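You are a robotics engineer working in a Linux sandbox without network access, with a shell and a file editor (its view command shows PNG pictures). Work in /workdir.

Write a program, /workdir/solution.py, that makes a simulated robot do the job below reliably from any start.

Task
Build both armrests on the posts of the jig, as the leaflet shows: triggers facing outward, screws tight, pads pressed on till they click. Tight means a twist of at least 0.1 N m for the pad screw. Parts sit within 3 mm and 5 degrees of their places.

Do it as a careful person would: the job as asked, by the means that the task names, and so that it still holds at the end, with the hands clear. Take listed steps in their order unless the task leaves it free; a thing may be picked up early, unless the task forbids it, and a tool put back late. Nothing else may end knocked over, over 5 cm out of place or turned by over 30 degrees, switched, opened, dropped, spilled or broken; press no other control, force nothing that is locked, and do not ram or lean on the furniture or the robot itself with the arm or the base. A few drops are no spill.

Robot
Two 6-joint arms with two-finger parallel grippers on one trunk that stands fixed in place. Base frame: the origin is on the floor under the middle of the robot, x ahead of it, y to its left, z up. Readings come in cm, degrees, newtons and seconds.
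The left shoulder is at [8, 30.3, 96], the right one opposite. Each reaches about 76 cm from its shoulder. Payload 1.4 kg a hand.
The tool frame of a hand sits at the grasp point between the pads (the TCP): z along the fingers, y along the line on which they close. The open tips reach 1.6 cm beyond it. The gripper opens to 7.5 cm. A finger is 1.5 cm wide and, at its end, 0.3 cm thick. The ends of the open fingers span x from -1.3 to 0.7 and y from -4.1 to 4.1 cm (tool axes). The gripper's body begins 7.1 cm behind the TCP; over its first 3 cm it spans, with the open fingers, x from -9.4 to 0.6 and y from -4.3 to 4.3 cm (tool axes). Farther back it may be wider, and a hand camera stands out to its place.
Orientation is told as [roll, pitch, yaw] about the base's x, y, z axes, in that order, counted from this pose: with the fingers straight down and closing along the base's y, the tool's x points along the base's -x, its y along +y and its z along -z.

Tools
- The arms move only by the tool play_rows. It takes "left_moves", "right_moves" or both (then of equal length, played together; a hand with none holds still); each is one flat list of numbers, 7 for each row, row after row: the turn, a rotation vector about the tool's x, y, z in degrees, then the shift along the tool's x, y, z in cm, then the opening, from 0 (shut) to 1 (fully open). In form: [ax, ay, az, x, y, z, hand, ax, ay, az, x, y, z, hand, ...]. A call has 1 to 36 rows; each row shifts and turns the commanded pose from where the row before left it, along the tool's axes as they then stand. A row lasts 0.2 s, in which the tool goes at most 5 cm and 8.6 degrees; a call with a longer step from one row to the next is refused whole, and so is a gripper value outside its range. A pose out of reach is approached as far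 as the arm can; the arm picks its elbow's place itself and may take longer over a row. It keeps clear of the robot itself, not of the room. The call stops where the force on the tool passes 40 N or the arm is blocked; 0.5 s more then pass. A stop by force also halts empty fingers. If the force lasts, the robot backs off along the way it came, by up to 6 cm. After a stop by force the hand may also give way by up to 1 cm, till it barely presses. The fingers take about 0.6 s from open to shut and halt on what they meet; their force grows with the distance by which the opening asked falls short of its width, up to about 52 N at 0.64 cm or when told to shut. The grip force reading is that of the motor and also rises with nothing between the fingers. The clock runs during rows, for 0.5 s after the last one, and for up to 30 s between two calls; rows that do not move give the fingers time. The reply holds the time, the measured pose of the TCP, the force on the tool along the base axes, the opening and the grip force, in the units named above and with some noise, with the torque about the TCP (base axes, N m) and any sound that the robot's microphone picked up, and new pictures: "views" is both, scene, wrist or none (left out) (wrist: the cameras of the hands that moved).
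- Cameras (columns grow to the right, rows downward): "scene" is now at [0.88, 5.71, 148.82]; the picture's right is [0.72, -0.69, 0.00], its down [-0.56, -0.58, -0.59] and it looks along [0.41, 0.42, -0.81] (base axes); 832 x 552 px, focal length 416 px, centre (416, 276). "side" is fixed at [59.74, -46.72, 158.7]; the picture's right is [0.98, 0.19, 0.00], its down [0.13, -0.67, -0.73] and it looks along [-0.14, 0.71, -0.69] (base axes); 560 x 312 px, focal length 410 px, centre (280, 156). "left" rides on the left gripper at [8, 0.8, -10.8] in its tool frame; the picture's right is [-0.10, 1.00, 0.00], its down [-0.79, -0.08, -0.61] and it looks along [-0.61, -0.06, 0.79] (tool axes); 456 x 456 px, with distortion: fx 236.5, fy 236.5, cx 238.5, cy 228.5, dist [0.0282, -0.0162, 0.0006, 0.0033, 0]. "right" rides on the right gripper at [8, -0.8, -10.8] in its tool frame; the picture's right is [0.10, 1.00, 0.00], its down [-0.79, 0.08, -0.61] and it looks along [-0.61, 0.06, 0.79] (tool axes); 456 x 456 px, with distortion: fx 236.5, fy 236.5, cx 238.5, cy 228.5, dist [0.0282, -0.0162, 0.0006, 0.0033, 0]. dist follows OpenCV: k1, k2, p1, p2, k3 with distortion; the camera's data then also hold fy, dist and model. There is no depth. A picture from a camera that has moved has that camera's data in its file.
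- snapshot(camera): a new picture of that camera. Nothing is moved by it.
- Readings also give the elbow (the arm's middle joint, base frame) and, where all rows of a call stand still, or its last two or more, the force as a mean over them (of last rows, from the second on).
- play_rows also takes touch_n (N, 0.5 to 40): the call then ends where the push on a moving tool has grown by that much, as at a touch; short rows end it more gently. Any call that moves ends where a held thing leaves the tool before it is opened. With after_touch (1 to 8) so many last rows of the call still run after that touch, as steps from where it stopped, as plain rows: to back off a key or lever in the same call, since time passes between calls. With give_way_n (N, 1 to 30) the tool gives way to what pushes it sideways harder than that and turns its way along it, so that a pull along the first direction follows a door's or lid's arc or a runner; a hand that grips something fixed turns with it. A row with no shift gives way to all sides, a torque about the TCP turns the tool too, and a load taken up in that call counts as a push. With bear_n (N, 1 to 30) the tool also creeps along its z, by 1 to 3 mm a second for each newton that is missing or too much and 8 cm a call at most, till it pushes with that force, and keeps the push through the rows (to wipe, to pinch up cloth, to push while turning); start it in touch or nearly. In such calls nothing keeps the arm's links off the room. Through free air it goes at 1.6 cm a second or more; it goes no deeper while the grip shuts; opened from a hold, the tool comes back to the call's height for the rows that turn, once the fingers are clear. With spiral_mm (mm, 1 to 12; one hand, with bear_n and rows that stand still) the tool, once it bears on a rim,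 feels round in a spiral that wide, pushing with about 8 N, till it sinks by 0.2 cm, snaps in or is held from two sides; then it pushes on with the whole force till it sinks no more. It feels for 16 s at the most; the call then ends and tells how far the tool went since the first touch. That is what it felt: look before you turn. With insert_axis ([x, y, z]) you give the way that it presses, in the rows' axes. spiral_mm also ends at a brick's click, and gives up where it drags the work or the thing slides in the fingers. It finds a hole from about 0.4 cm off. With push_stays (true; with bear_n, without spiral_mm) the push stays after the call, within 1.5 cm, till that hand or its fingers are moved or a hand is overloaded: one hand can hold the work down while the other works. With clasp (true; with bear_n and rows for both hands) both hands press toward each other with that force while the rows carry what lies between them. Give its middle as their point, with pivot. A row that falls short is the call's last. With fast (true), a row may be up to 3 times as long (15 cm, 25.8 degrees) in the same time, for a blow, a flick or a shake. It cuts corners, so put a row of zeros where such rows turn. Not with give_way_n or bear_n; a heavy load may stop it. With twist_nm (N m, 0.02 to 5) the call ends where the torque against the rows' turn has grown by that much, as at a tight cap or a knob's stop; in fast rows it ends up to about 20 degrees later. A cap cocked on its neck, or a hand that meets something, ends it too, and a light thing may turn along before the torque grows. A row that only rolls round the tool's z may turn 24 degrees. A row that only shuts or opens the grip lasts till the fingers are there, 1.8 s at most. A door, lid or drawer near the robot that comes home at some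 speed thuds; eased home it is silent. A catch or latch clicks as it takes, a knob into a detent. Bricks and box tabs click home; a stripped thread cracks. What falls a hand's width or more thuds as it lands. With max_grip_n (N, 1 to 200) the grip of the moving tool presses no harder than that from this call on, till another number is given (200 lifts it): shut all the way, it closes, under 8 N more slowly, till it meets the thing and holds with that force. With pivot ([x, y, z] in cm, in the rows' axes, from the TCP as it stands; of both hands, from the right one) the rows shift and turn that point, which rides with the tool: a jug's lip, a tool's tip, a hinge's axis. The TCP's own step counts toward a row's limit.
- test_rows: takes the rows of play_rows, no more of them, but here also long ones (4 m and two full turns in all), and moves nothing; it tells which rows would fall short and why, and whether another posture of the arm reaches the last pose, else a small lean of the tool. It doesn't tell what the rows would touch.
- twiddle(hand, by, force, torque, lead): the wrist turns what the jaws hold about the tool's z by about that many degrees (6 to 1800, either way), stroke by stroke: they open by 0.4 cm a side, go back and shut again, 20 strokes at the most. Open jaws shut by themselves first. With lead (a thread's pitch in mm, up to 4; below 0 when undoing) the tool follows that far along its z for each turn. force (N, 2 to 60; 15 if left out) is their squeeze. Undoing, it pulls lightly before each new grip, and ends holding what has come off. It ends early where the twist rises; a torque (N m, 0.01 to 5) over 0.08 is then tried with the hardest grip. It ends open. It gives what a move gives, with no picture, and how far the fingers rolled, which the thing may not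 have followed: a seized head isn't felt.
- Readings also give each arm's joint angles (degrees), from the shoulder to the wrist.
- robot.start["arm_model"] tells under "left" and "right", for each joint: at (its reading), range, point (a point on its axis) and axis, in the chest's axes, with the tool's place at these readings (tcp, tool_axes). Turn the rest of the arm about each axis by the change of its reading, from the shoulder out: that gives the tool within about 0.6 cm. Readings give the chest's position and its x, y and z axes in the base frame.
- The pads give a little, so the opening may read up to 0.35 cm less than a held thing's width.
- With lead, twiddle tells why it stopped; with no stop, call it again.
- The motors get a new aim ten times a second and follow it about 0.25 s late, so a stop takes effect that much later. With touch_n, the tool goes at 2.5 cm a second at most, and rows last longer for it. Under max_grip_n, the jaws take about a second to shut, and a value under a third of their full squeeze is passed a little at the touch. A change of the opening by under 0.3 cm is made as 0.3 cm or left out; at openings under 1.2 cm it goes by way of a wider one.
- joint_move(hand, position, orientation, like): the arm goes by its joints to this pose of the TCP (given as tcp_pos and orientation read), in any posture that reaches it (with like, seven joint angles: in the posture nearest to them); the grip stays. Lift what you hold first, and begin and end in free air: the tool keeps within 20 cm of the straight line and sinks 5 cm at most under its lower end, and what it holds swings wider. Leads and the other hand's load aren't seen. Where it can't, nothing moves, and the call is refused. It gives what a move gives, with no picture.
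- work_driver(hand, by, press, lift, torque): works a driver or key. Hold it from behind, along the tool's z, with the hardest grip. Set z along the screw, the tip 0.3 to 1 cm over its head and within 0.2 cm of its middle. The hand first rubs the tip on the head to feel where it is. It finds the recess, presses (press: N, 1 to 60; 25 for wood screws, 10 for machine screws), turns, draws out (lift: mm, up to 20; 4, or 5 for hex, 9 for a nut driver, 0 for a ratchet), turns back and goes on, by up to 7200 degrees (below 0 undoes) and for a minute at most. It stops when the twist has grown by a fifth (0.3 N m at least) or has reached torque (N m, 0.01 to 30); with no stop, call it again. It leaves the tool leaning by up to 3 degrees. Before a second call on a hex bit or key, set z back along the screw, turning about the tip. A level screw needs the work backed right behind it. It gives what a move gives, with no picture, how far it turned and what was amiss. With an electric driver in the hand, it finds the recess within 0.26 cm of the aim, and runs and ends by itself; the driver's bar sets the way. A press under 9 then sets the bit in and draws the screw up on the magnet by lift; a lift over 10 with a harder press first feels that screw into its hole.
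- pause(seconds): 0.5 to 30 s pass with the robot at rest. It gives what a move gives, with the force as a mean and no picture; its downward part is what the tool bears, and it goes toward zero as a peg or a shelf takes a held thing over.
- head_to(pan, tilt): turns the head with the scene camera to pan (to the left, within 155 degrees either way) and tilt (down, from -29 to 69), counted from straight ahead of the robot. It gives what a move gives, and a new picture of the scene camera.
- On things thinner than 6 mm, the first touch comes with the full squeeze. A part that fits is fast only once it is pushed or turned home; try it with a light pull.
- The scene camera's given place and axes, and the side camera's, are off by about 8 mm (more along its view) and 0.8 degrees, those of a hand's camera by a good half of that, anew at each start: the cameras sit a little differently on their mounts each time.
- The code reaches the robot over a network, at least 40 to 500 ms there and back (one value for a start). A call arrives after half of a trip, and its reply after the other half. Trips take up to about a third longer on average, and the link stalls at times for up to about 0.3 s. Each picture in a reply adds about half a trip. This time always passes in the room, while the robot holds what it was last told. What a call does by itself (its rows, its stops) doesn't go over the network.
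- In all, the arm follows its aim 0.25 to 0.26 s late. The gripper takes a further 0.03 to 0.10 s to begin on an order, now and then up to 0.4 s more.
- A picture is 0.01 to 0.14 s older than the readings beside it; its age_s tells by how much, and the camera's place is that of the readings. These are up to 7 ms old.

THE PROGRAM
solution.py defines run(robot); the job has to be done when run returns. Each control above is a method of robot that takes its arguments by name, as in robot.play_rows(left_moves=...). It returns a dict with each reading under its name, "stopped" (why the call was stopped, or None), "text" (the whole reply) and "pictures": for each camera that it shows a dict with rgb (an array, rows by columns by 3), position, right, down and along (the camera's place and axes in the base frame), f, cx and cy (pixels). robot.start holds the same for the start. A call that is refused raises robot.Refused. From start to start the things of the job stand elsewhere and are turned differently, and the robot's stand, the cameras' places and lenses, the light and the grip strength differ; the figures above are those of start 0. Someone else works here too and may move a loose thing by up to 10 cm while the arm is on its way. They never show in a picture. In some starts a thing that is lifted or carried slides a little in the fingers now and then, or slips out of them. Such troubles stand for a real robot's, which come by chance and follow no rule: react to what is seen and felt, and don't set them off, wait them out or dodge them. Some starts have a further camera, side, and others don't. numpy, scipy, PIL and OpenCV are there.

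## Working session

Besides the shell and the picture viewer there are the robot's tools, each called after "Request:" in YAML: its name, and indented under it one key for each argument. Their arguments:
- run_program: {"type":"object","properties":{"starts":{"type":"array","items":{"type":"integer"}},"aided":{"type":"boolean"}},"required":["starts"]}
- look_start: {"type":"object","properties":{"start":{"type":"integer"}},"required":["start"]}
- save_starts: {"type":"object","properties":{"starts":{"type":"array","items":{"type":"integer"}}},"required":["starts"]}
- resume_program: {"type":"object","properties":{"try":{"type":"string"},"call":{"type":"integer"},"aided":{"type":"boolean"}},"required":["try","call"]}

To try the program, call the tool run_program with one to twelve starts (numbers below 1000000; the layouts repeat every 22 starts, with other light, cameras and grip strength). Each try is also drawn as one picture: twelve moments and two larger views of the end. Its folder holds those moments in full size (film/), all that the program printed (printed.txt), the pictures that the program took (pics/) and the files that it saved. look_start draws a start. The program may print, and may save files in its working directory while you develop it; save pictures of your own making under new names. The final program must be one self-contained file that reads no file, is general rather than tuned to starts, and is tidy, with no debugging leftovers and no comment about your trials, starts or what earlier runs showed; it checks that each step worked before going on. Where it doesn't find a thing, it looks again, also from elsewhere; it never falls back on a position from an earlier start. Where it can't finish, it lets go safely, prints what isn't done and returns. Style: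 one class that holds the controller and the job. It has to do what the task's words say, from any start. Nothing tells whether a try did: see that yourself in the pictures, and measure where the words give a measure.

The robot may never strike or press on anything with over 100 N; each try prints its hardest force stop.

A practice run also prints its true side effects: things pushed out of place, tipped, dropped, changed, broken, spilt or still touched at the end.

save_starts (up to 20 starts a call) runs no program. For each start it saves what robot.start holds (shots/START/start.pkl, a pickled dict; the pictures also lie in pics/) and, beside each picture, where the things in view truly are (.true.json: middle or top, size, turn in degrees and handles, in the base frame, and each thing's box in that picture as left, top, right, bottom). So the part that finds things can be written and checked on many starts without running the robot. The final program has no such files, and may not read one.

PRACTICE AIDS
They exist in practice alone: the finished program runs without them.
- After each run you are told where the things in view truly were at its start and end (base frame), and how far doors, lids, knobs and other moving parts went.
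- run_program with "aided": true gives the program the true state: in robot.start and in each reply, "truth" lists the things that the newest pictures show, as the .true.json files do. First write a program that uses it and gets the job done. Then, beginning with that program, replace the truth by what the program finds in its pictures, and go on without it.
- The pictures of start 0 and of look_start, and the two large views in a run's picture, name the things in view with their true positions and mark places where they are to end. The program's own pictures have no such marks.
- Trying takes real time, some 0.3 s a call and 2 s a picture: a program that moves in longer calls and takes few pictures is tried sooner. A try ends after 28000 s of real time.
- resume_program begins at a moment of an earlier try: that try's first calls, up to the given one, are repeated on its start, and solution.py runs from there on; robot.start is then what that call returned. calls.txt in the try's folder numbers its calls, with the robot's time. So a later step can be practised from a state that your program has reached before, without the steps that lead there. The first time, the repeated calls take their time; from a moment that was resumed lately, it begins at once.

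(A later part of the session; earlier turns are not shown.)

```bash
cd /workdir && cat src/f_job.py
```

```text
    # ------------------------------------------------------------ handling parts

    def find(self, kind):
        """A loose part of this kind, and the close view in which it has just been seen."""
        for _ in range(6):
            if not any(thing.sure for thing in self.loose(kind)):
                self.survey()
                self.locate(kind, 1)
            known = [thing for thing in self.loose(kind) if thing.sure]
            if not known:
                break
            view, thing = self.look_at(min(known, key=lambda thing: thing.tries))
            if thing:
                return view, thing
        raise Trouble('no %s was found' % kind)

    def pick(self, arm, thing, grasp):
        kind = thing.kind
        self.park(self.other(arm))
        above = inverse(arm, shift(z=3.5) @ thing.pose @ grasp.approach)
        arm.opening = next((opening for opening in (7.5, 6, 4.5, 3) if opening > grasp.opening
                            and self.clearance(arm, above, opening) > 1), grasp.opening)
        view = self.go_and_look(arm, above)
        others = [t for t in self.things if t is not thing]
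        options, least = [], (0.5 if kind in SHINY else 0.65) - 0.15 * has_fallen(thing)
        for pose in [thing.pose] + [pose for _, pose in detect(view, kind, others, thing.pose[:3, 3], 1.5, int(kind in SHINY), RESTS[kind])]:
            part = resting(kind, shift(*(pose - thing.pose)[:2, 3]) @ thing.pose, 0.5, 3)
            view.hand.step = np.zeros(6)
            seen, share = fit([(view, part)], others + [part], (4, 3, 2, 2), 5)[0]
            options.append((share if seen > 5 else least, world(part), view.hand.step))
        share, pose, view.hand.step = max(options, key=first)
        self.note('pre-grasp', np.array([o[0] for o in options]), pose[:3,3]-thing.pose[:3,3], view.hand.step, pictures=[(view, [body(kind, pose)])])
        if share < least:
            self.forget(thing)
            raise Trouble('the %s is no longer where it was' % kind)
        thing.pose = pose
        self.trust(arm, view.hand)
        goal = thing.pose @ grasp.approach
        self.jaws(arm, grasp.opening)
        self.line(arm, shift(z=0.6) @ goal)
        self.settle(arm, goal, FINGERTIPS, -0.12, 0.12, 0.08)
        miss = to_step(inv(self.tool(arm)) @ goal)
        self.jaws(arm, 0, grasp.squeeze or PARTS[kind].squeeze)
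        arm.held, arm.grip, arm.grip_width = thing, from_step(miss * [1, 0, 1, 0, 1, 0]) @ inv(grasp.pose), grasp.width
        arm.first_grip = arm.grip
        self.note('gripped', miss, arm.width, self.reply[arm.name + '_grasp_force'])
        self.line(arm, shift(z=3.5) @ goal, learn=0)
        if grasp.twists:
            arm.grip_width = max(arm.width, 0.7 if kind == 'screw' else grasp.width - 0.25)
        self.check_grip(arm)

    def check_grip(self, arm):
        if arm.width < 0.25:
            self.lose(arm)
        if abs(arm.width - arm.grip_width + 0.1) > 0.4:
            raise Trouble('the %s is not in the fingers as it should be' % arm.held.kind)

    def release(self, arm, way):
        """Open the fingers a little and draw the hand back."""
        arm.held = None
        self.jaws(arm, arm.width + 0.9)
        self.line(arm, shift(*way) @ self.tool(arm), learn=0, hold=2)

    def put_down(self, arm, pose):
        goal = pose @ inv(arm.grip)
        goal = shift(z=max(0, TABLE + 0.06 - apply(goal, FINGER[:, :3])[:, 2].min())) @ goal
        self.travel(arm, shift(z=3) @ goal)
        self.line(arm, shift(z=0.4) @ goal)
        self.settle(arm, goal, FINGERTIPS, 0.1, 0.5, 0.2)
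        height = apply(self.tool(arm), FINGERTIPS)[2] - apply(goal, FINGERTIPS)[2]
        self.probe(arm, FINGERTIPS, height + 0.1, height - 0.2)
        arm.held.pose, arm.held.distance = pose, np.inf
        overhung = arm.held.kind == 'column' and pose[2, 2] > 0.7 and goal[2, 3] < TABLE + 6
        self.release(arm, -4.5 * unit(goal[:3, 2] * [1, 1, 0]) + [0, 0, 0.5] if overhung else [0, 0, 3.5])

    def rake(self, thing):
        """Push or drag a part into the open with shut fingers."""
        arm, tool, way, force = self.choose_stroke(thing)
        self.note('RAKE', thing.kind, arm.name, apply(tool, FINGER_ENDS), way, force, inverse(arm, tool))
        push = (FINGER_ENDS, [0, 0, -force])
        self.park(self.other(arm))
        self.jaws(arm, 0, 20)
        self.travel(arm, shift(z=3) @ tool)
        self.line(arm, shift(z=0.6) @ tool)
        self.settle(arm, shift(z=0.4 * bool(force)) @ tool, FINGER_ENDS, -0.1, 0.1, 0.12, 5)
        self.line(arm, tool, learn=0, push=push)
        self.line(arm, shift(*way) @ tool, step=0.4, learn=0, push=push)
        self.note('raked', apply(self.tool(arm), FINGER_ENDS))
        self.line(arm, shift(*way + [0, 0, 3]) @ tool, learn=0)
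        thing.pose, thing.distance = shift(*way / 2) @ thing.pose, np.inf
        self.look_at(thing)

    def set_aside(self, arm):
        """Put what the hand holds back on the table: level if it can be, or else with the hand turned as it was at the pick."""
        stages, spheres = self.staging_poses(arm.held), box_beads(BOXES[arm.held.kind])
        slid = to_step(arm.grip @ inv(arm.first_grip)) * [1, 0, 1, 0, 1, 0]
        arm.grip = from_step(slid * (arm.held.kind not in SHINY)) @ arm.first_grip
        if not np.isfinite(self.put_costs(arm, arm.held, stages, [grasp(inv(arm.grip), arm.width)], 3.2).min()):
            now, then = (place_beads(stages[0] @ inv(arm.first_grip) @ grip, spheres)[:, 2].min() for grip in (arm.grip, arm.first_grip))
            stages, arm.grip = shift(z=max(then - now, 0)) @ stages, arm.first_grip
        self.put_down(arm, stages[self.best_pose(arm, shift(z=0.3) @ stages, 3.2)])

    def tip_out(self, arm, end, away):
        """Tilt the held plate over a free spot, clear of a place, so that what lies in it slides off one end."""
        stages = self.staging_poses(arm.held)
        stages = stages[norm(stages[:, :2, 3] - away[:2]) > 10]
        options, boxes = [], self.obstacles([arm.held])
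        for side, low in itertools.product((1, -1), repeat=2):
            corner = shift(2 * side, 7 * low)
            tilts = np.array([shift(z=0.7) @ shift(x=2 * side) @ rot(X, -low * angle) @ rot(Y, side * min(angle, 18)) @ inv(corner)
                              for angle in range(0, 61, 10)])
            poses = stages[:, None] @ tilts
            costs = self.put_costs(arm, arm.held, poses.reshape(-1, 4, 4), [grasp(inv(arm.grip), arm.width)], 1).reshape(len(stages), -1)
            room = box_gap(np.c_[apply(stages, [0, 3 * low, 0.5]), np.zeros(len(stages))][:, None], *boxes)
            for path, cost in zip(poses, costs.max(1) + (low != end) + 0.2 * np.maximum(9 - room, 0) + self.random.uniform(0, 0.6, len(stages))):
                options.append((cost, path @ inv(arm.grip)))
        for cost, path in sorted(options, key=first)[:40]:
            if np.isfinite(cost) and self.clearance(arm, inverse(arm, path), partner=False).min() > 0.4:
                self.travel(arm, shift(z=2.5) @ path[0])
                self.drive(arm, inverse(arm, path).repeat(2, 0), learn=0)
                self.play(arm, [arm.aim + (-1) ** k * np.array([0, 0, 0, 1.5, 1.5, 4]) for k in range(8)] + [arm.aim], hold=3)
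                self.note('tipped', cost, arm.held.pose[:3, 3])
                self.line(arm, shift(z=1) @ path[-1], learn=0)
                return
        raise Trouble('there is no room to tip the plate out')

    def post_observer(self, arm, seat):
        """Bring the other hand's camera to where it best adds to what this hand's camera tells of the held part."""
        observer, part, marks = self.other(arm), arm.held, np.array(PARTS[arm.held.kind].marks)
        observer.opening = FULL_OPENING
        hands, parts = self.robot_bodies()
        parts = [piece for piece in parts if hands[arm.name] in lineage(piece)]

        def telling(viewer, q):
            camera = body('block', forward(viewer, q) @ viewer.mount)
            blockers = [piece for piece in parts if piece.kind != 'camera' or viewer is observer]
            return information(Record(**{**vars(viewer.lens), 'camera': camera, 'robot_parts': blockers}), part, self.things)

        def doubt(q):
            covariance = np.linalg.inv(own + telling(observer, q))
            levers = np.vstack([np.c_[np.eye(3), np.radians(np.cross(np.eye(3), mark)).T] for mark in marks])
            return np.diag(levers @ covariance @ levers.T) @ np.tile([1, 1, 0.3], len(marks))

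        own = telling(arm, self.joints(arm)) + np.diag(np.array([0.3, 0.3, 0.3, 4, 4, 4]) ** -2.0)
        for near, far in ((13, 22), (20, 34)):
            options, rays = self.viewpoints(observer, apply(world(part), marks.mean(0)), near, far, clear=False)
            steep = unit(rays)[:, 2]
            good = (steep > 0.2) & (norm(options - self.joints(observer)) > 25)
            for height in (seat.part.stand, seat.part.entry + 3.5):
                good &= self.apart(observer, options, inverse(arm, self.over(arm, seat, height))) > 1.5
            merits = [doubt(q) * (1 + 6 * max(seat.part.steep - rise, 0)) for q, rise in zip(options[good][:70], steep[good])]
            for goal in options[good][np.argsort(merits)[:25 * (len(merits) > 3)].astype(int)]:
                if self.route(observer, goal, 0):
                    self.travel(observer, goal)
                    return

    def measure(self, arm):
        """Find from both hands' cameras how the held part sits in the fingers, and where the hands are against the jig."""
        views = self.views(arm, self.other(arm))
        hand, shiny = views[0].hand, arm.held.kind in SHINY
        grip, doubt, pivot = arm.grip, GRIP_DOUBT, shift(*FINGERTIPS)
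        if shiny:
            # Coils and threads are hard to make out, so each look starts afresh from how they were at the pick.
            grip = arm.first_grip
            doubt, pivot = AXIAL_GRIP_DOUBT, pivot @ rot(Y, np.degrees(np.arctan2(grip[0, 2], grip[2, 2])))
        fixed = [thing for thing in self.things if not thing.loose and thing.kind in ('jig', 'column', 'trigger', 'plate', 'holder')]
        fingers = [part for part in views[1].robot_parts if part.kind == 'finger' and part.parent is hand]

        def sight(swing, wide):
            held = loosened(arm.held.kind, pivot @ rot(Y, swing) @ inv(pivot) @ grip, np.multiply(doubt, [wide, 1, wide, 1, wide, 1]), pivot, hand)
            bodies = [thing if thing is self.jig else loosened(thing.kind, thing.usual, SEAT_DOUBT, thing.usual @ shift(*PARTS[thing.kind].middle))
                      for thing in fixed]
            others = bodies + [held] + [thing for thing in self.things if thing not in fixed + [arm.held]]
            for view in views:
                view.hand.step = np.zeros(6)
            fit([(views[1], item) for item in bodies], others, (4, 3), 4)
            carried = [(view, held) for view in views] + [(views[1], finger) for finger in fingers]
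            search(carried + [(views[0], item) for item in bodies], others, [hand, held.parent], reach=16 if wide == 1 else 28)
            results = fit(carried + [(view, item) for view in views for item in bodies], others, (3, 3, 2, 2))
            self.note('measured', results[:4], held.parent.step, hand.step, views[1].hand.step, np.array([overall(results[4 + k::len(bodies)]) for k in range(len(bodies))]),
                      pictures=[(view, bodies + [held] + fingers) for view in views])
            return overall(results[:2]), world(held), list(map(world, bodies)), [view.hand.step for view in views]

        outcomes = [sight(0, 1)]
        for swing in (0, -12, 12, -24, 24, -36, 36):
            if not shiny and max(outcomes, key=first)[0] < 0.7:
                outcomes.append(sight(swing, 3))
        share, pose, poses, steps = max(outcomes, key=first)
        if not shiny and share < 0.5:
            raise Trouble('the %s cannot be made out in the fingers' % arm.held.kind)
        for thing, found in zip(fixed, poses):
            thing.pose = found
        for view, step in zip(views, steps):
            view.hand.step = step
            self.trust(view.arm, view.hand)
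        arm.grip, arm.held.pose = inv(world(hand)) @ pose, pose

    def miss(self, arm, seat):
        """Where the leading point of the held part is, counted from its place."""
        mark = PARTS[arm.held.kind].marks[0]
        return apply(inv(seat.host.pose) @ self.tool(arm) @ arm.grip, mark) - apply(seat.offset, mark)

    def over(self, arm, seat, height, aside=(0, 0)):
        """The tool pose that holds the part over its seat."""
        return seat.host.pose @ shift(*aside, height) @ seat.offset @ inv(arm.grip)

    def tip(self, arm):
        return apply(arm.grip, PARTS[arm.held.kind].marks[0])

    def hover(self, arm, seat, height, aside=(0, 0), highest=0.7, lowest=0.12, looks=4):
        """Bring the held part, by eye, to where a dip of the shoulder lands it at this height over its seat."""
        part = seat.part
        for _ in range(looks):
            self.settle(arm, self.over(arm, seat, height, aside), self.tip(arm), lowest, highest, part.aim, 4, part.turn)
            self.measure(arm)
            self.note('hover', self.miss(arm, seat), to_step(inv(seat.host.pose @ seat.offset) @ arm.held.pose)[3:])
            if self.settle(arm, self.over(arm, seat, height, aside), self.tip(arm), lowest - 0.07, highest + 0.2, 1.25 * part.aim, 0, 1.5 * part.turn):
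                return

    def approach(self, arm, seat):
        """Carry the held part to just over its seat, with the other hand's camera looking on."""
        self.travel(arm, self.over(arm, seat, seat.part.entry + 1.5))
        self.check_grip(arm)
        self.post_observer(arm, seat)
        self.measure(arm)
        self.line(arm, self.over(arm, seat, seat.part.entry + 0.7))

    def feel_about(self, arm, seat):
        """Places round a seat's middle to try in turn; every few tries the onlooking camera moves to a new spot."""
        for count, aside in enumerate(SEARCH):
            if count % 3 == 2:
                self.post_observer(arm, seat)
                self.measure(arm)
            yield aside

    def upper_hole(self, seat):
        """How far the plate's hole lies beside a screw's seat in the column."""
        spots = apply(inv(seat.host.pose) @ seat.post.parts['plate'].pose, PARTS['plate'].marks)
        return min(spots[:, :2] - seat.offset[:2, 3], key=norm)

    def enter(self, arm, seat, release=None):
        """Feel the held part into the mouth of its seat, and on to the height at which it is to be let go, if one is given."""
        part, screw = seat.part, arm.held.kind == 'screw'
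        self.approach(arm, seat)
        for aside in self.feel_about(arm, seat):
            # As the wrist yields, a screw's tip skids the way that the fingers point.
            aim = aside + 0.6 * self.upper_hole(seat) - 0.11 * (inv(seat.host.pose) @ self.tool(arm))[:2, 2] if screw else aside
            self.hover(arm, seat, part.mouth, aim, 0.7 + part.entry - part.mouth, 0.12 + part.entry - part.mouth)
< truncated lines 250-268 >
        if height > seat.part.mouth - 0.16:
            return False
        if release and height > release + 0.1:
            self.probe(arm, self.tip(arm), height - release, 0)
        return not release or self.miss(arm, seat)[2] < min(release + 0.25, seat.part.mouth - 0.22)

    def seat_pad(self, arm, seat):
        """Hook the pad's pocket over one corner of the plate, draw it against the plate's end and side, and level it."""
        def askew(side, end, roll, pitch, across, along, height=0):
            return (seat.host.pose @ seat.offset @ shift(-1.9 * side, 7 * end, 1.1 + height) @ rot(Y, side * roll) @ rot(X, -end * pitch)
                    @ shift(side * (1.9 + across), end * (along - 7)) @ inv(arm.grip))

        self.approach(arm, seat)
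        corners = sorted(itertools.product((1, -1), repeat=2), key=lambda signs: -joint_room(inverse(arm, askew(*signs, 6, 2.5, 0, 0, 0.9))))
        for side, end in corners:
            point, axes = self.tip(arm), (seat.host.pose @ seat.offset)[:3, :3] * [side, end, 1]
            self.line(arm, askew(side, end, 6, 2.5, 0.3, 0.3, 0.9))
            self.settle(arm, askew(side, end, 6, 2.5, 0.3, 0.3), point, 0.6, 1.1, 0.08, 4, 0.6)
            for pose, force in (((6, 2.5, 0.3, 0.3), [0, 0, -3]), ((6, 2.5, 0.3, 0), [0, -3, -2.5]), ((6, 0, 0.3, 0), [0, -2.5, -3]),
                                ((6, 0, 0, 0), [-4, 0, -3]), ((0, 0, 0, 0, -0.5), [-3, 0, -5]), ((0, 0, 0, 0, -0.9), [0, 0, -6])):
                self.lean(arm, askew(side, end, *pose), point, axes @ force)
            self.lean(arm, self.tool(arm), point, [0, 0, -1], 2)
            self.measure(arm)
            self.note('pad', self.misfit(arm.held, seat))
            if (self.misfit(arm.held, seat) < [0.5, 0.55]).all():
                return
            self.line(arm, self.over(arm, seat, seat.part.entry + 0.8), learn=0)
            self.check_grip(arm)
            self.measure(arm)
        raise Trouble('the pad does not go onto its plate')

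    def press_home(self, pad):
        """Press on the middle of a pad with shut fingers, harder each time, till it clicks."""
        top, options = apply(pad.pose, [0, 0, PAD_HEIGHT]), []
        tools = np.array([pinch(*top, heading, tilt) for heading in range(-80, 81, 10) for tilt in range(0, 61, 4)])
        for arm in self.arms.values():
            for tool, cost in zip(tools, self.grasp_costs(arm, pad, tools, 0, 2.5)):
                if np.isfinite(cost):
                    q = inverse(arm, tool)
                    way = apply(tool, FINGER_ENDS) - link_poses(arm, q)[2][:3, 3]
                    force = np.r_[way[:2] / max(-way[2], norm(way[:2]) / 0.4), -1]
                    options.append((cost + 30 * abs(self.lead(arm, q, (FINGER_ENDS, force))).max(), arm, tool, force))
        if not options:
            raise Trouble('no hand reaches the top of the pad')
        cost, arm, tool, force = min(options, key=first)
        self.note('press', cost, arm.name, inverse(arm, tool), force)
        self.park(self.other(arm))
        self.travel(arm, shift(z=2.5) @ tool)
        self.jaws(arm, 0, 20)
        self.line(arm, shift(z=-0.2) @ tool, learn=0)
        for newtons in (18, 22, 26, 30, 34, 38):
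            self.bear(arm, inverse(arm, tool), FINGER_ENDS, 5)
            self.lean(arm, tool, FINGER_ENDS, newtons * force, 4, 2)
            self.note('  pressed', newtons, apply(self.tool(arm), FINGER_ENDS) - apply(tool, FINGER_ENDS), self.reply[arm.name + '_wrist_force'])
            self.lean(arm, tool, FINGER_ENDS, [0, 0, -3], 3, 0)
            if self.heard('snap'):
                break
        self.line(arm, shift(z=2.5) @ tool, learn=0)
        if not self.heard('snap'):
            raise Trouble('the pad did not click')

    def heard(self, word):
        return any(word in sound for sound in self.sounds)

    def insert(self, arm, seat, grasp):
        """Put the held part into its seat and let go of it; if it does not rest there as it should, take it again."""
        thing, self.sounds = arm.held, []
        for attempt in range(3):
            if attempt:
                thing.pose = flat(*thing.pose[:2, 3], yaw_of(thing.pose), max(thing.pose[2, 3], (seat.host.pose @ seat.offset)[2, 3] + grasp.release))
                self.pick(arm, thing, grasp)
            if thing.kind == 'pad':
                self.seat_pad(arm, seat)
            else:
                self.enter(arm, seat, grasp.release)
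            if thing.kind == 'column':
                self.slide_down(arm, seat)
            elif thing.kind == 'plate':
                self.hover(arm, seat, 0.35, highest=0.13, lowest=-0.13, looks=6)
            self.note('down', self.miss(arm, seat))
            self.release(arm, [0, 0, 3.5])
            if self.seated(arm, thing, seat):
                found = to_step(inv(seat.host.pose @ seat.offset) @ thing.pose) * [1, 1, 0, 0, 0, 1] * (thing.kind in ('trigger', 'plate'))
                thing.pose = thing.usual = seat.host.pose @ seat.offset @ from_step(found) @ shift(z=seat.part.stand)
                thing.loose, seat.post.parts[seat.name] = False, thing
                return
        self.forget(thing)
        raise Trouble('the %s does not stay in its seat' % thing.kind)

    def seated(self, arm, thing, seat):
        """Whether a part is seen to rest in its seat; in doubt, the hand's camera looks again from elsewhere."""
        part, let_go = seat.part, thing.pose
        for look in range(3):
            if look:
                options, rays = self.viewpoints(arm, top_of(thing), part.distance - 4, part.distance + 6)
                if len(options):
                    self.travel(arm, options[np.argmax(unit(rays)[:, 2] + self.random.uniform(0, 0.4, len(options)))], hold=3)
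            views, results = self.views(arm, self.other(arm)), []
            for guess, roam in ((seat.host.pose @ shift(z=part.stand) @ seat.offset, 0), (let_go, 0), (let_go, 2)):
                results.append(self.inspect(thing, views, guess, roam))
                share, thing.pose = max(results, key=first)
                beside, over = self.misfit(thing, seat)
                self.note('INSERTED', thing.kind, share, self.misfit(thing, seat))
                if share > (0.45 if thing.kind in SHINY else 0.6) and beside < part.play and over < part.stand + 0.4:
                    return True
        return False

    def misfit(self, thing, seat):
        """How far the marks of a part lie beside their places at the most, and how far over them."""
        marks = PARTS[thing.kind].marks
        misses = apply(inv(seat.host.pose) @ thing.pose, marks) - apply(seat.offset, marks)
        return np.array([norm(misses[:, :2]).max(), misses[:, 2].max()])

    def inspect(self, thing, views, guess, roam):
        """How much of a part's outline is seen where it has come to rest on the jig, and its pose. It is sought near a guess."""
        part = loosened(thing.kind, guess, [0.3, 0.3, 0.5, 4, 4, 4], guess @ shift(*PARTS[thing.kind].middle))
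        fixed = [t for t in self.things if not t.loose and t.kind in ('jig', 'column', 'trigger', 'plate') and t is not thing]
        others = [part] + [t for t in self.things if t is not thing]
        if roam:
            search([(view, part) for view in views], others, [part.parent], roam, 24)
        results = fit([(view, item) for item in [part] + fixed for view in views], others, (5, 4, 3, 2, 2), 3)[:2]
        self.note('inspected', results, part.parent.step, pictures=[(view, [part]) for view in views])
        return overall(results), world(part)

    def seats(self, kind, post, hole=0):
        """The poses in which a part may go onto a post; hole tells a screw's place along the column's top."""
        height, yaws = SEATS[kind]
        if kind == 'column':
            host, offsets = self.jig, [shift(0, 7 * post.side, height) @ rot(Z, 90 * post.side)]
        else:
            host = {**post.plan, **post.parts}['plate' if kind == 'pad' else 'column']
            height -= post.driven.get(hole, 0)
            offsets = [shift(1.35 * (kind == 'trigger'), hole, height) @ rot(Z, yaw) for yaw in yaws]
        return [Record(post=post, name=hole or kind, part=PARTS[kind], host=host, offset=offset) for offset in offsets]

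    def open_seats(self, kind):
        """The seats that a part of this kind may take next. Of a post's screws the far one comes first, so no hand passes over one."""
        seats = []
        for post in self.posts:
            for name in [name for name in (holes(post) if kind == 'screw' else [kind]) if name not in post.parts][:1]:
                seats += self.seats(kind, post, name if kind == 'screw' else 0)
        return seats

    # ------------------------------------------------------------ the driver

    def draw_driver(self, screws):
        """Take the driver from its holder, with the arm and the grasp that reach all screws; each is a list of seats."""
        grasps = GRASPS['driver']

        def costs(arm):
            return self.put_costs(arm, self.driver, [self.driver.pose], grasps, 7.5)[0] + sum(
                self.put_costs(arm, self.driver, [seat.host.pose @ seat.offset for seat in seats], grasps, 2.5).min(0) for seats in screws)

        cost, arm, grasp = min(((cost, arm, grasp.pose) for arm in self.arms.values() for cost, grasp in zip(costs(arm), grasps)), key=first)
        if not np.isfinite(cost):
            raise Trouble('no grasp of the driver reaches all screws')
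        self.park(self.other(arm))
        arm.opening = FULL_OPENING
        view = self.go_and_look(arm, self.driver.pose @ grasp @ shift(z=-6))
        foot = body('block', self.holder.pose, sigma=[0.6, 0.6, 0.05, 0.1, 0.1, 2])
        pair = [body('driver', DRIVER_STOWED, foot), body('holder', np.eye(4), foot)]
        results = fit([(view, item) for item in pair], pair, (6, 4, 3, 2, 2), 10)
        self.note('driver', cost, results, foot.step, view.hand.step, pictures=[(view, pair[::-1])])
        if results[0, 1] < 0.5:
            raise Trouble('the driver is not in its holder')
        self.driver.pose, self.holder.pose = map(world, pair)
        self.holder.usual = self.holder.pose
        self.trust(arm, view.hand)
        goal = self.driver.pose @ grasp
        self.line(arm, goal)
        self.settle(arm, goal, FINGERTIPS, -0.15, 0.15, 0.08)
        self.jaws(arm, 0)
        start, arm.aim = self.tool(arm), arm.read.copy()
        arm.held, arm.grip, arm.grip_width = self.driver, inv(start) @ self.driver.pose, grasps[0].width
        self.note('gripped', to_step(inv(goal) @ start), arm.width)
        self.check_grip(arm)
        for rise in range(1, 9):
            self.line(arm, shift(z=rise) @ start, learn=0)
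            self.note('  drawn', rise, to_step(inv(self.holder.pose) @ self.driver.pose), self.reply[arm.name + '_wrist_force'])
            if self.tool(arm)[2, 3] < start[2, 3] + rise - 2.5:
                raise Trouble('the driver sticks in its holder')
        return arm

    def set_bit(self, arm, seat):
        """Put the bit into a screw's recess."""
        self.approach(arm, seat)
        for aside in self.feel_about(arm, seat):
            self.hover(arm, seat, seat.part.mouth, aside, lowest=0.2)
            height = self.miss(arm, seat)[2]
            self.probe(arm, self.tip(arm), height - seat.part.stand + 0.15, height - seat.part.entry - 0.1)
            self.measure(arm)
            miss = self.miss(arm, seat)
            self.note('bit', miss)
            if norm(miss[:2] - aside) < 0.17 and miss[2] < seat.part.mouth - 0.16:
                return
            self.hoist(arm, self.tip(arm), seat.part.entry + 0.5 - miss[2])
        raise Trouble('the bit does not find the screw')

    def run_screw(self, arm, seat):
        """Press the driver on till its clutch clicks; returns whether the screw is tight."""
        start, height = self.tool(arm), self.miss(arm, seat)[2]
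        force, most, heights, twists, self.sounds = 11.0, 15.0, [], [], []
        self.bear(arm, inverse(arm, start), self.tip(arm), 6)
        for _ in range(30):
            q = inverse(arm, shift(z=max(self.miss(arm, seat)[2] - height, -1.4)) @ start)
            while self.bear(arm, q, self.tip(arm), force)['stopped'] and force > 8:
                force = most = force - 0.75
            reply = self.call('pause', seconds=2)
            heights.append(self.miss(arm, seat)[2])
            twists.append(reply[arm.name + '_moment'][2])
            self.note('  run', force, self.miss(arm, seat), twists[-1], reply[arm.name + '_wrist_force'])
            if self.heard('click') or norm(self.miss(arm, seat)[:2]) > 0.8 or len(heights) > 8 and heights[-9] - heights[-1] < 0.04:
                break
            if len(heights) > 1 and heights[-2] - heights[-1] < 0.08:
                force = min(force + 0.75, most)
        twisted = self.heard('click') or np.mean(twists[-3:]) - np.percentile(twists, 10) > 0.22
        self.bear(arm, q, self.tip(arm), 3)
        # The twist that is left in the bit wedges it in the recess.
        centre = apply(self.tool(arm), self.tip(arm))
        unwound = shift(*centre) @ rot(Z, 8) @ shift(*-centre) @ self.tool(arm)
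        self.line(arm, unwound, learn=0, push=(self.tip(arm), [0, 0, -3]))
        self.measure(arm)
        miss = self.miss(arm, seat)
        self.note('run', twisted, miss, self.reply[arm.name + '_moment'])
        seated = norm(miss[:2]) < 0.45
        if seated:
            seat.post.driven[seat.name] = np.clip(seat.part.stand - miss[2] + seat.post.driven.get(seat.name, 0), 0, 0.75)
        for turn in (0, 5, -5, 10):
            self.line(arm, shift(z=2.5) @ shift(*centre) @ rot(Z, turn) @ shift(*-centre) @ unwound, learn=0)
            self.note('  out', self.miss(arm, seat))
            if self.miss(arm, seat)[2] > miss[2] + 1.2:
                return twisted and seated and seat.post.driven[seat.name] > 0.42
        raise Trouble('the bit sticks in the screw')

    def slide_down(self, arm, seat):
        """Let the held part slide down its guide till it stops."""
        for _ in range(12):
            height = self.miss(arm, seat)[2]
            self.line(arm, self.over(arm, seat, max(height - 1, -0.2)), step=0.3, learn=0.3 * (height > 1), push=(self.tip(arm), [0, 0, -0.5]))
            self.note('  slid', self.miss(arm, seat), self.reply[arm.name + '_wrist_force'])
            if self.miss(arm, seat)[2] > height - 0.05:
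                return

    def stow_driver(self, arm):
        seat = Record(part=PARTS['driver'], host=self.holder, offset=DRIVER_STOWED)
        self.enter(arm, seat)
        self.slide_down(arm, seat)
        self.note('stowed', self.miss(arm, seat))
        arm.held = None
        self.jaws(arm, FULL_OPENING)
        self.line(arm, self.tool(arm) @ shift(z=-6), learn=0)
        self.driver.pose = self.holder.pose @ DRIVER_STOWED
```

```bash
cd /workdir && cat src/c_motion.py && sed -n 250,269p src/f_job.py
```

```text
class ArmrestBuilder:
    def __init__(self, robot):
        self.robot = robot
        self.random = np.random.default_rng(0)
        self.reply = robot.start
        self.things, self.sounds, self.posts, self.doubtful = [], [], [], []
        self.driver, self.counted, self.setbacks, self.last_seen, self.mislaid = None, False, 0, np.zeros(3), set()
        self.arms = {name: Record(name=name, side=side, nominal=Record(side=side, base=shift(6, 30 * side, 96)),
                                  base=shift(6, 30 * side, 96), offset=np.zeros(6), backlash=BACKLASH,
                                  slack=np.zeros(6), load=np.zeros(6), friction=np.ones(6), read=None, held=None, grip=None,
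                                  opening=min(robot.start[name + '_opening'], FULL_OPENING))
                     for name, side in SIDES.items()}
        self.take_readings(robot.start)
        for arm in self.arms.values():
            arm.aim, arm.usual_base = arm.read.copy(), arm.base
            arm.lens = make_view(robot.start['pictures'][arm.name], None, [])
            arm.mount = arm.given_mount = inv(arm.read_pose) @ picture_pose(robot.start['pictures'][arm.name])

    # ------------------------------------------------------------ readings

    def call(self, control, **arguments):
        reply = getattr(self.robot, control)(**arguments)
        if 'left_tcp_pos' in reply:
            self.take_readings(reply)
        self.sounds += [line for line in reply['text'].split('\n') if line.startswith('heard')]
        return reply

    def take_readings(self, reply):
        self.reply = reply
        for arm in self.arms.values():
            roll, pitch, yaw = reply[arm.name + '_orientation']
            arm.read_pose = shift(*reply[arm.name + '_tcp_pos']) @ rot(Z, yaw) @ rot(Y, pitch) @ rot(X, roll) @ FINGERS_DOWN
            coarse = np.delete(reply[arm.name + '_joint angles'], 2)
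            weights = np.array([6, 6, 6, 1, 1, 1])
            misses = to_step(inv(forward(arm.nominal, coarse + NUDGES)) @ arm.read_pose) * weights
            slope = (misses[0] - misses[1:]).T / NUDGES.max()
            read = coarse + np.linalg.solve(slope.T @ slope + np.eye(6), slope.T @ misses[0])
            if arm.read is not None:
                arm.slack = np.clip(arm.slack - (read - arm.read), -arm.backlash, arm.backlash)
            arm.read = read
            arm.width = reply[arm.name + '_opening']
            if arm.held:
                arm.held.pose = self.tool(arm) @ arm.grip

    def joints(self, arm):
        return arm.read + arm.offset + arm.slack

    def tool(self, arm):
        return forward(arm, self.joints(arm))

    def other(self, arm):
        return self.arms['right' if arm.name == 'left' else 'left']

    # ------------------------------------------------------------ collisions

    def obstacles(self, ignore=(), sweep=0):
        """The boxes round all things. Drawn out downward by sweep, they also bar a way from so far above."""
        frames, halves = [], []
        for thing in self.things:
            if not any(thing is t for t in ignore):
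                for box in np.reshape(getattr(thing, 'boxes', None) or BOXES[thing.kind], (-1, 3, 2)):
                    frames.append(inv(shift(z=-sweep / 2) @ thing.pose @ shift(*box.mean(1))))
                    halves.append((box[:, 1] - box[:, 0] + sweep * abs(thing.pose[2, :3])) / 2)
        return frames, halves

    def body(self, arm, q, opening):
        """Spheres on the hand, and spheres on the links of the arm."""
        poses = link_poses(arm, q)
        links = np.concatenate([place_beads(pose, spheres) for pose, spheres in zip(poses, ARM)], -2)
        return place_beads(poses[3], hand_beads(opening)), links

    def clearance(self, arm, q, opening=None, ignore=(), table=True, load=True, partner=True, spare=0, sweep=0):
        """Gap between the arm at joint angles q (..., 6) and everything else; spare is given up of the allowance round its bulky parts."""
        opening = arm.width if opening is None else opening
        hand, links = self.body(arm, q, opening)
        if arm.held and load:
            hand = np.concatenate([hand, place_beads(forward(arm, q) @ arm.grip, box_beads(BOXES[arm.held.kind]))], -2)
        spheres = np.concatenate([hand, links], -2)
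        spheres[..., 3] = np.maximum(spheres[..., 3] - spare, 0)
        gap = box_gap(spheres, *self.obstacles([arm.held, *ignore], sweep))
        bulky = spheres if table else spheres[..., 2 * len(FINGER):2 * len(FINGER) + len(PALM), :]
        gap = np.minimum(gap, (bulky[..., 2] - bulky[..., 3]).min(-1) - TABLE)
        commanded = place_beads(forward(arm.nominal, q - arm.offset), bulk(opening))
        gap = np.minimum(gap, box_gap(commanded, *TRUNK))
        if partner:
            gap = np.minimum(gap, self.apart(arm, q, self.joints(self.other(arm))))
        return gap

    def apart(self, arm, q, other_q):
        """Gap between the arm at joint angles q (..., 6) and the other arm at other_q."""
        ours, theirs = self.outline(arm, q)[..., None, :], self.outline(self.other(arm), other_q)
        return (norm(ours[..., :3] - theirs[:, :3]) - ours[..., 3] - theirs[:, 3]).min((-1, -2))

    def outline(self, arm, q):
        """A few large spheres round a whole arm, to keep the two arms apart."""
        poses = link_poses(arm, q)
        hand = np.array([[0, 0, 0, 3], [-1.5, 0, -3.5, 4.5], [-2, 0, -7, 6], [-7, 0, -7, 6], [-4.4, 0, -13, 4.5],
                         [3, 0, -12, 2.5], [8.7, 0, -12, 3]])
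        return np.concatenate([place_beads(pose, spheres) for pose, spheres in zip(poses, ARM + [hand])], -2)

    def headroom(self):
        """How high over the table the hands travel: above any loose part, wherever it may have been put."""
        return 4.0 if self.posts and not self.open_seats('column') else 9.7

    # ------------------------------------------------------------ moving

    def play(self, arm, aims, hold=0, **options):
        """Send commanded joint angles to the arm as rows; returns the last reply."""
        rows, last = [], arm.aim
        for aim in np.clip(aims, *(LIMITS + [-2.6, 2.6]).T):
            for count in itertools.count(1):
                poses = forward(arm.nominal, np.linspace(last, aim, count + 1))
                steps = to_step(inv(poses[:-1]) @ poses[1:])
                if norm(steps[:, :3]).max() < 4.8 and norm(steps[:, 3:]).max() < 8.4:
                    break
            rows += [[*step[3:], *step[:3]] for step in steps]
            last = aim
        rows += [[0] * 6] * hold
        for first in range(0, len(rows), 36):
            moves = [float(v) for row in rows[first:first + 36] for v in (*row, arm.opening / FULL_OPENING)]
            extra = {k: v for k, v in options.items() if k != 'views' or first + 36 >= len(rows)}
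            reply = self.call('play_rows', **{arm.name + '_moves': moves}, **extra)
            if reply['stopped'] or 'out of reach' in reply['text']:
                arm.aim, arm.load = arm.read.copy(), np.zeros(6)
                reply['stopped'] = reply['stopped'] or 'out of reach'
                if 'left the tool' in reply['stopped'] and arm.held:
                    self.lose(arm)
                return reply
        arm.aim = np.array(last)
        return reply

    def lose(self, arm):
        thing, arm.held = arm.held, None
        if thing is self.driver:
            thing.pose = self.holder.pose @ DRIVER_STOWED
        else:
            self.forget(thing)
        raise Trouble('the %s is not in the fingers' % thing.kind)

    def lead(self, arm, q, push=None):
        """How far the command has to lie beyond the joints to bear what is held, and for a push: a point of the tool and its force."""
        torques = joint_torques(arm, q, *push) if push else np.zeros(6)
        if arm.held:
            part = PARTS[arm.held.kind]
            torques += joint_torques(arm, q, apply(arm.grip, part.middle), [0, 0, part.weight])
        return torques / STIFFNESS

    def bear(self, arm, q, point, force):
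        """With the joints at q, push down at a point of the tool. The push lasts till the next move."""
        arm.load = self.lead(arm, q, (point, [0, 0, -force]))
        return self.play(arm, [q - arm.offset + arm.load])

    def lean(self, arm, goal, point, force, rows=5, stay=5):
        """Ease toward a tool pose against whatever is touched, with a force at a point of the tool and a slight tremor."""
        q = inverse(arm, goal)
        if joint_room(q) < -3:
            raise Trouble('a pose is out of reach')
        arm.load = self.lead(arm, q, (point, force))
        aims = np.linspace(arm.aim, q - arm.offset + arm.load, rows + 1)
        aims = [*aims[1:], *[aims[-1]] * stay]
        sizes = ([0.75] * len(aims) + TREMOR)[-len(aims):]
        return self.play(arm, [aim + (-1) ** k * sizes[k] * WRIST for k, aim in enumerate(aims)])

    def drive(self, arm, path, learn=0.8, shake=True, push=None, widen=0.5, **options):
        """Move through true joint angles. The large joints are led by their friction; a slight tremor frees the wrist of its own."""
        aims, last, way, shaken = [], self.joints(arm), np.zeros(6), WRIST & shake
        rest = arm.read + np.clip(arm.aim - arm.load - arm.read, -0.5, 0.5)
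        for q in path:
            moving = (abs(q - last) > 0.03) | shaken
            way, last = np.where(moving, np.copysign(1, q - last), way), np.where(moving, q, last)
            arm.load = self.lead(arm, last, push)
            friction = arm.friction * (FRICTION_PLAY + FRICTION_BY_REACH * norm((forward(arm, last) - arm.base)[:2, 3]))
            slack_aim = np.where(way == 0, rest, last - arm.offset + way * arm.backlash) + arm.load
            aims.append(slack_aim + way * friction * ~shaken)
        aims += [aims[-1]] * 2 + [slack_aim] * (len(TREMOR) - 3 if shake else 1)
        sizes = [0.75] * (len(aims) - len(TREMOR)) + TREMOR
        reply = self.play(arm, [aim + (-1) ** k * sizes[k] * shaken for k, aim in enumerate(aims)], **options)
        if reply['stopped']:
            # The sag under the driver's weight can pass for a blocked arm.
            if not (arm.held is self.driver is not None and 'blocked;' in reply['stopped'] and abs(last - self.joints(arm)).max() < 8):
                raise Trouble('the %s arm was stopped: %s' % (arm.name, reply['stopped']))
            if self.play(arm, [slack_aim])['stopped']:
                learn = 0
        arm.last_move = Record(way=way, goal=last, friction=friction)
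        self.learn(arm, learn, widen)

    def learn(self, arm, share=0.8, widen=0.5):
        """Make up for a share of the last move's miss from now on; widen is the part of it that is put down to friction."""
        move = arm.last_move
        short = share * move.way * (move.goal - self.joints(arm))
        wider = np.clip(arm.friction * (1 + widen * ~WRIST * short / move.friction), 0.7, 1.4) / arm.friction
        arm.friction = arm.friction * wider
        arm.aim = arm.aim - move.way * (short - (wider - 1) * move.friction)

    def line_joints(self, arm, goal, start=None, step=1.0):
        start = self.tool(arm) if start is None else start
        turn = to_step(inv(start) @ goal)
        count = int(1 + max(norm(turn[:3]) / step, norm(turn[3:]) / (3 * step)))
        return inverse(arm, np.array([start @ from_step(turn * k / count) for k in range(1, count + 1)]))

    def line(self, arm, goal, step=1.0, **options):
        path = self.line_joints(arm, goal, step=step)
        if joint_room(path).min() < -3:
            raise Trouble('a straight move is out of reach')
        self.drive(arm, path, **options)

    def route(self, arm, goal, attempts=150, margin=2.5):
        """Joint angles of a free way to goal, if need be from two trees that grow toward each other; None if none is found."""
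        start = self.joints(arm)
        opening = max(arm.opening, arm.width)
        ends, headroom = self.clearance(arm, np.array([start, goal]), opening), self.headroom()

        def free(a, b):
            q = np.linspace(a, b, int(2 + abs(b - a) @ [0.8, 0.8, 0.6, 0.3, 0.25, 0.15] / 1.5))
            tools = forward(arm, np.vstack([q, start, goal]))
            heights, ways = altitude(tools), tools[:-2, None, :3, 3] - tools[-2:, :3, 3]
            floor = (heights[-2:] - 2.5 / margin + 0.3 * margin * norm(ways[..., :2])).min(1)
            need = (ends - 0.25 / margin + 0.1 * margin * norm(ways)).min(1)
            return (heights[:-2] >= np.minimum(floor, headroom)).all() and (self.clearance(arm, q, opening) >= np.minimum(need, margin)).all()

        def ladder(q):
            ways, tool = [[q]], forward(arm, q)
            rungs = [inverse(arm, shift(z=headroom + 1 - altitude(tool)) @ tool)] * int(altitude(tool) < headroom)
            for shoulder, elbow in ((q[1] - 6, q[2] - 2), (q[1] - 12, q[2] + 2), (q[1] - 22, q[2] + 10), PARKED[1:3]):
                rungs.append(np.clip([q[0], shoulder, elbow, q[1:4].sum() - shoulder - elbow - 3, *q[4:]], *LIMITS.T))
            for rung in rungs:
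                if joint_room(rung) >= 0 and free(ways[-1][-1], rung):
                    ways.append(ways[-1] + [rung])
            return ways

        def shortened(way):
            k = 0
            while k < len(way) - 2:
                if free(way[k], way[k + 2]):
                    del way[k + 1]
                else:
                    k += 1
            return way[1:]

        if free(start, goal):
            return [goal]
        trees = [ladder(start), ladder(goal)]
        for k in range(max(map(len, trees))):
            near, far = (tree[min(k, len(tree) - 1)] for tree in trees)
            if k and free(near[-1], far[-1]):
                return shortened(near + far[::-1])
        for attempt in range(attempts):
            near, far = trees[attempt % 2], trees[1 - attempt % 2]
            wish = start + (goal - start) * self.random.random() + self.random.normal([0, -10, 0, 0, 0, 0], [15, 20, 20, 25, 20, 30])
            branch = min(near, key=lambda way: norm(way[-1] - wish))
            node = branch[-1] + (wish - branch[-1]) * min(1, self.random.uniform(8, 45) / norm(wish - branch[-1]))
            if joint_room(node) > 0 and free(branch[-1], node):
                near.append(branch + [node])
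                facing = min(far, key=lambda way: norm(way[-1] - node))
                if free(node, facing[-1]):
                    return shortened((near[-1] + facing[::-1])[::-1 if attempt % 2 else 1])
        return None

    def travel(self, arm, goal, **options):
        """Go through free air to joint angles or to a tool pose."""
        arm.base = arm.usual_base
        goal = inverse(arm, goal) if goal.ndim == 2 else goal
        if joint_room(goal) < -3:
            raise Trouble('a pose is out of reach')
        if not self.other(arm).held and self.apart(arm, goal, self.joints(self.other(arm))) < 3.5 - 2 * (not arm.held):
            self.park(self.other(arm))
        way = self.route(arm, goal)
        if way is None:
            way = self.route(arm, goal, 150, 1.5) or self.route(arm, goal, 300, 0.6)
            if way is None:
                raise Trouble('no free way for the %s arm' % arm.name)
            self.note('NARROW', arm.name, self.joints(arm), goal)
            corners = [self.joints(arm)] + way
            way = [q for a, b in zip(corners, way) for q in np.linspace(a, b, int(2 + norm(b - a) / 3))[1:]]
        before = way[-2] if len(way) > 1 else self.joints(arm)
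        ease = goal + (before - goal) * min(1, 2 / (norm(before - goal) + 1e-6))
        self.drive(arm, way[:-1] + [ease, goal], learn=1, shake=False, widen=0, **options)

    def shoulder_arc(self, arm, point):
        """The way that a point of the tool goes for each degree of the shoulder joint."""
        spots = apply(forward(arm, self.joints(arm) + NUDGES[[0, 2]]), point)
        return (spots[1] - spots[0]) / NUDGES.max()

    def settle(self, arm, goal, point, low, high, tolerance=0.05, tries=10, turn=1.2):
        """Hold a point of the tool between two heights over its place at the goal pose, so that the shoulder joint alone lowers it there."""
        arc = self.shoulder_arc(arm, point)
        wanted = apply(goal, point) + (low + high) / 2 * arc / arc[2]
        tolerances = np.array([tolerance, tolerance, (high - low) / 2, 1.2, 1.2, turn])

        def error(q):
            pose = forward(arm, q)
            miss = wanted - apply(pose, point)
            lean = Rotation.from_matrix(goal[:3, :3] @ pose[:3, :3].T).as_rotvec(degrees=True)
            return np.r_[miss[:2] - miss[2] * arc[:2] / arc[2], miss[2], lean] / tolerances

        distances = [np.inf, np.inf]
        for _ in range(tries):
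            q = self.joints(arm)
            miss = error(q)
            self.note('  settle', miss * tolerances, q)
            if abs(miss).max() < 1:
                return True
            distances.append(norm((miss * tolerances)[:3]))
            if distances[-1] > max(1.1, 0.75 * distances[-3]):
                raise Trouble('the %s hand is held up' % arm.name)
            slope = np.array([miss - error(q + nudge) for nudge in NUDGES[1:]]).T / NUDGES.max()
            for large in ([], [0], [2], [0, 2], [1], [0, 1], [1, 2], [0, 1, 2]):
                used, change = large + [3, 4, 5], np.zeros(6)
                change[used] = np.linalg.solve(slope[:, used].T @ slope[:, used] + 0.05 * np.eye(len(used)), slope[:, used].T @ miss)
                if abs(miss - slope @ change).max() < (0.5 if large else 0.9):
                    break
            self.drive(arm, [q + change])
        return abs(error(self.joints(arm))).max() < 1

    def dip(self, arm, point, depth):
        """Lower a point of the tool with the shoulder joint alone; returns how far it went."""
        before, turn = apply(self.tool(arm), point)[2], -depth / self.shoulder_arc(arm, point)[2]
        self.drive(arm, self.joints(arm) + np.outer([0.33, 0.67, 1], [0, turn, 0, 0, 0, 0]), learn=0, shake=False)
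        return before - apply(self.tool(arm), point)[2]

    def probe(self, arm, point, depth, clear):
        """Lower a point of the tool by depth, or till it rests on something and the wrist yields. The first part of the way is clear."""
        sunk, extra, wrist = 0, 0, arm.read[3:5]
        for _ in range(7):
            sunk += self.dip(arm, point, depth - sunk + extra)
            yielded = abs(arm.read[3:5] - wrist).max()
            self.note('  probe', depth, sunk, extra, arm.read[3:5] - wrist, arm.friction[1])
            if yielded > (0.22 if sunk > clear else 0.5):
                return
            if extra == 0 and not clear < sunk < depth:
                self.learn(arm)
            else:
                extra += 0.2
            if sunk > depth - 0.1 or extra > 0.9:
                return

    def scrub(self, arm, point, centre, radius):
        """Rub a point of the tool lightly round a place, with the shoulder and the wrist alone, so that it drops into any hole there."""
        q, used, count = self.joints(arm), [1, 3, 4], np.arange(25)
        places = apply(forward(arm, q + NUDGES), point)
        spiral = radius * np.minimum(count / 16, 6 - count / 4) * np.exp(0.25j * np.pi * count)
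        spots = np.c_[centre[0] + spiral.real, centre[1] + spiral.imag, np.full(len(count), places[0, 2] - 0.1)]
        path = np.tile(q, (len(count), 1))
        path[:, used] += np.linalg.solve((places[1:] - places[0])[used].T / NUDGES.max(), (spots - places[0]).T).T
        self.drive(arm, path, learn=0, shake=False, push=(point, [0, 0, -1.2]))

    def hoist(self, arm, point, height):
        for _ in range(5):
            if height > 0.12:
                height += self.dip(arm, point, -height)
                self.learn(arm)

    def jaws(self, arm, opening, force=200, **options):
        """Open or shut the fingers with the joints at rest."""
        arm.opening = float(np.clip(opening, 0, FULL_OPENING))
        return self.play(arm, [arm.aim], hold=2, max_grip_n=force, **options)

            height = self.miss(arm, seat)[2]
            self.probe(arm, self.tip(arm), height - part.mouth + 0.33, height - part.entry - 0.1)
            self.note('probed', self.miss(arm, seat), np.array(aim, float))
            if self.sink(arm, seat, release):
                return
            for radius in part.rubs:
                self.measure(arm)
                centre = aside + self.upper_hole(seat) if screw and self.miss(arm, seat)[2] > part.entry - 0.12 else aside
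                before = self.miss(arm, seat)
                self.scrub(arm, self.tip(arm), apply(self.over(arm, seat, 0, centre), self.tip(arm)), radius)
                self.note('rubbed', before, np.array(centre, float), self.miss(arm, seat))
                if self.sink(arm, seat, release):
                    return
            self.hoist(arm, self.tip(arm), part.entry + 0.45 - self.miss(arm, seat)[2])
        raise Trouble('the %s does not go in' % arm.held.kind)

    def sink(self, arm, seat, release):
        """Whether the held part is in the mouth of its seat and goes on to the height of its release."""
        height = self.miss(arm, seat)[2]
        if height > seat.part.mouth - 0.16:
```

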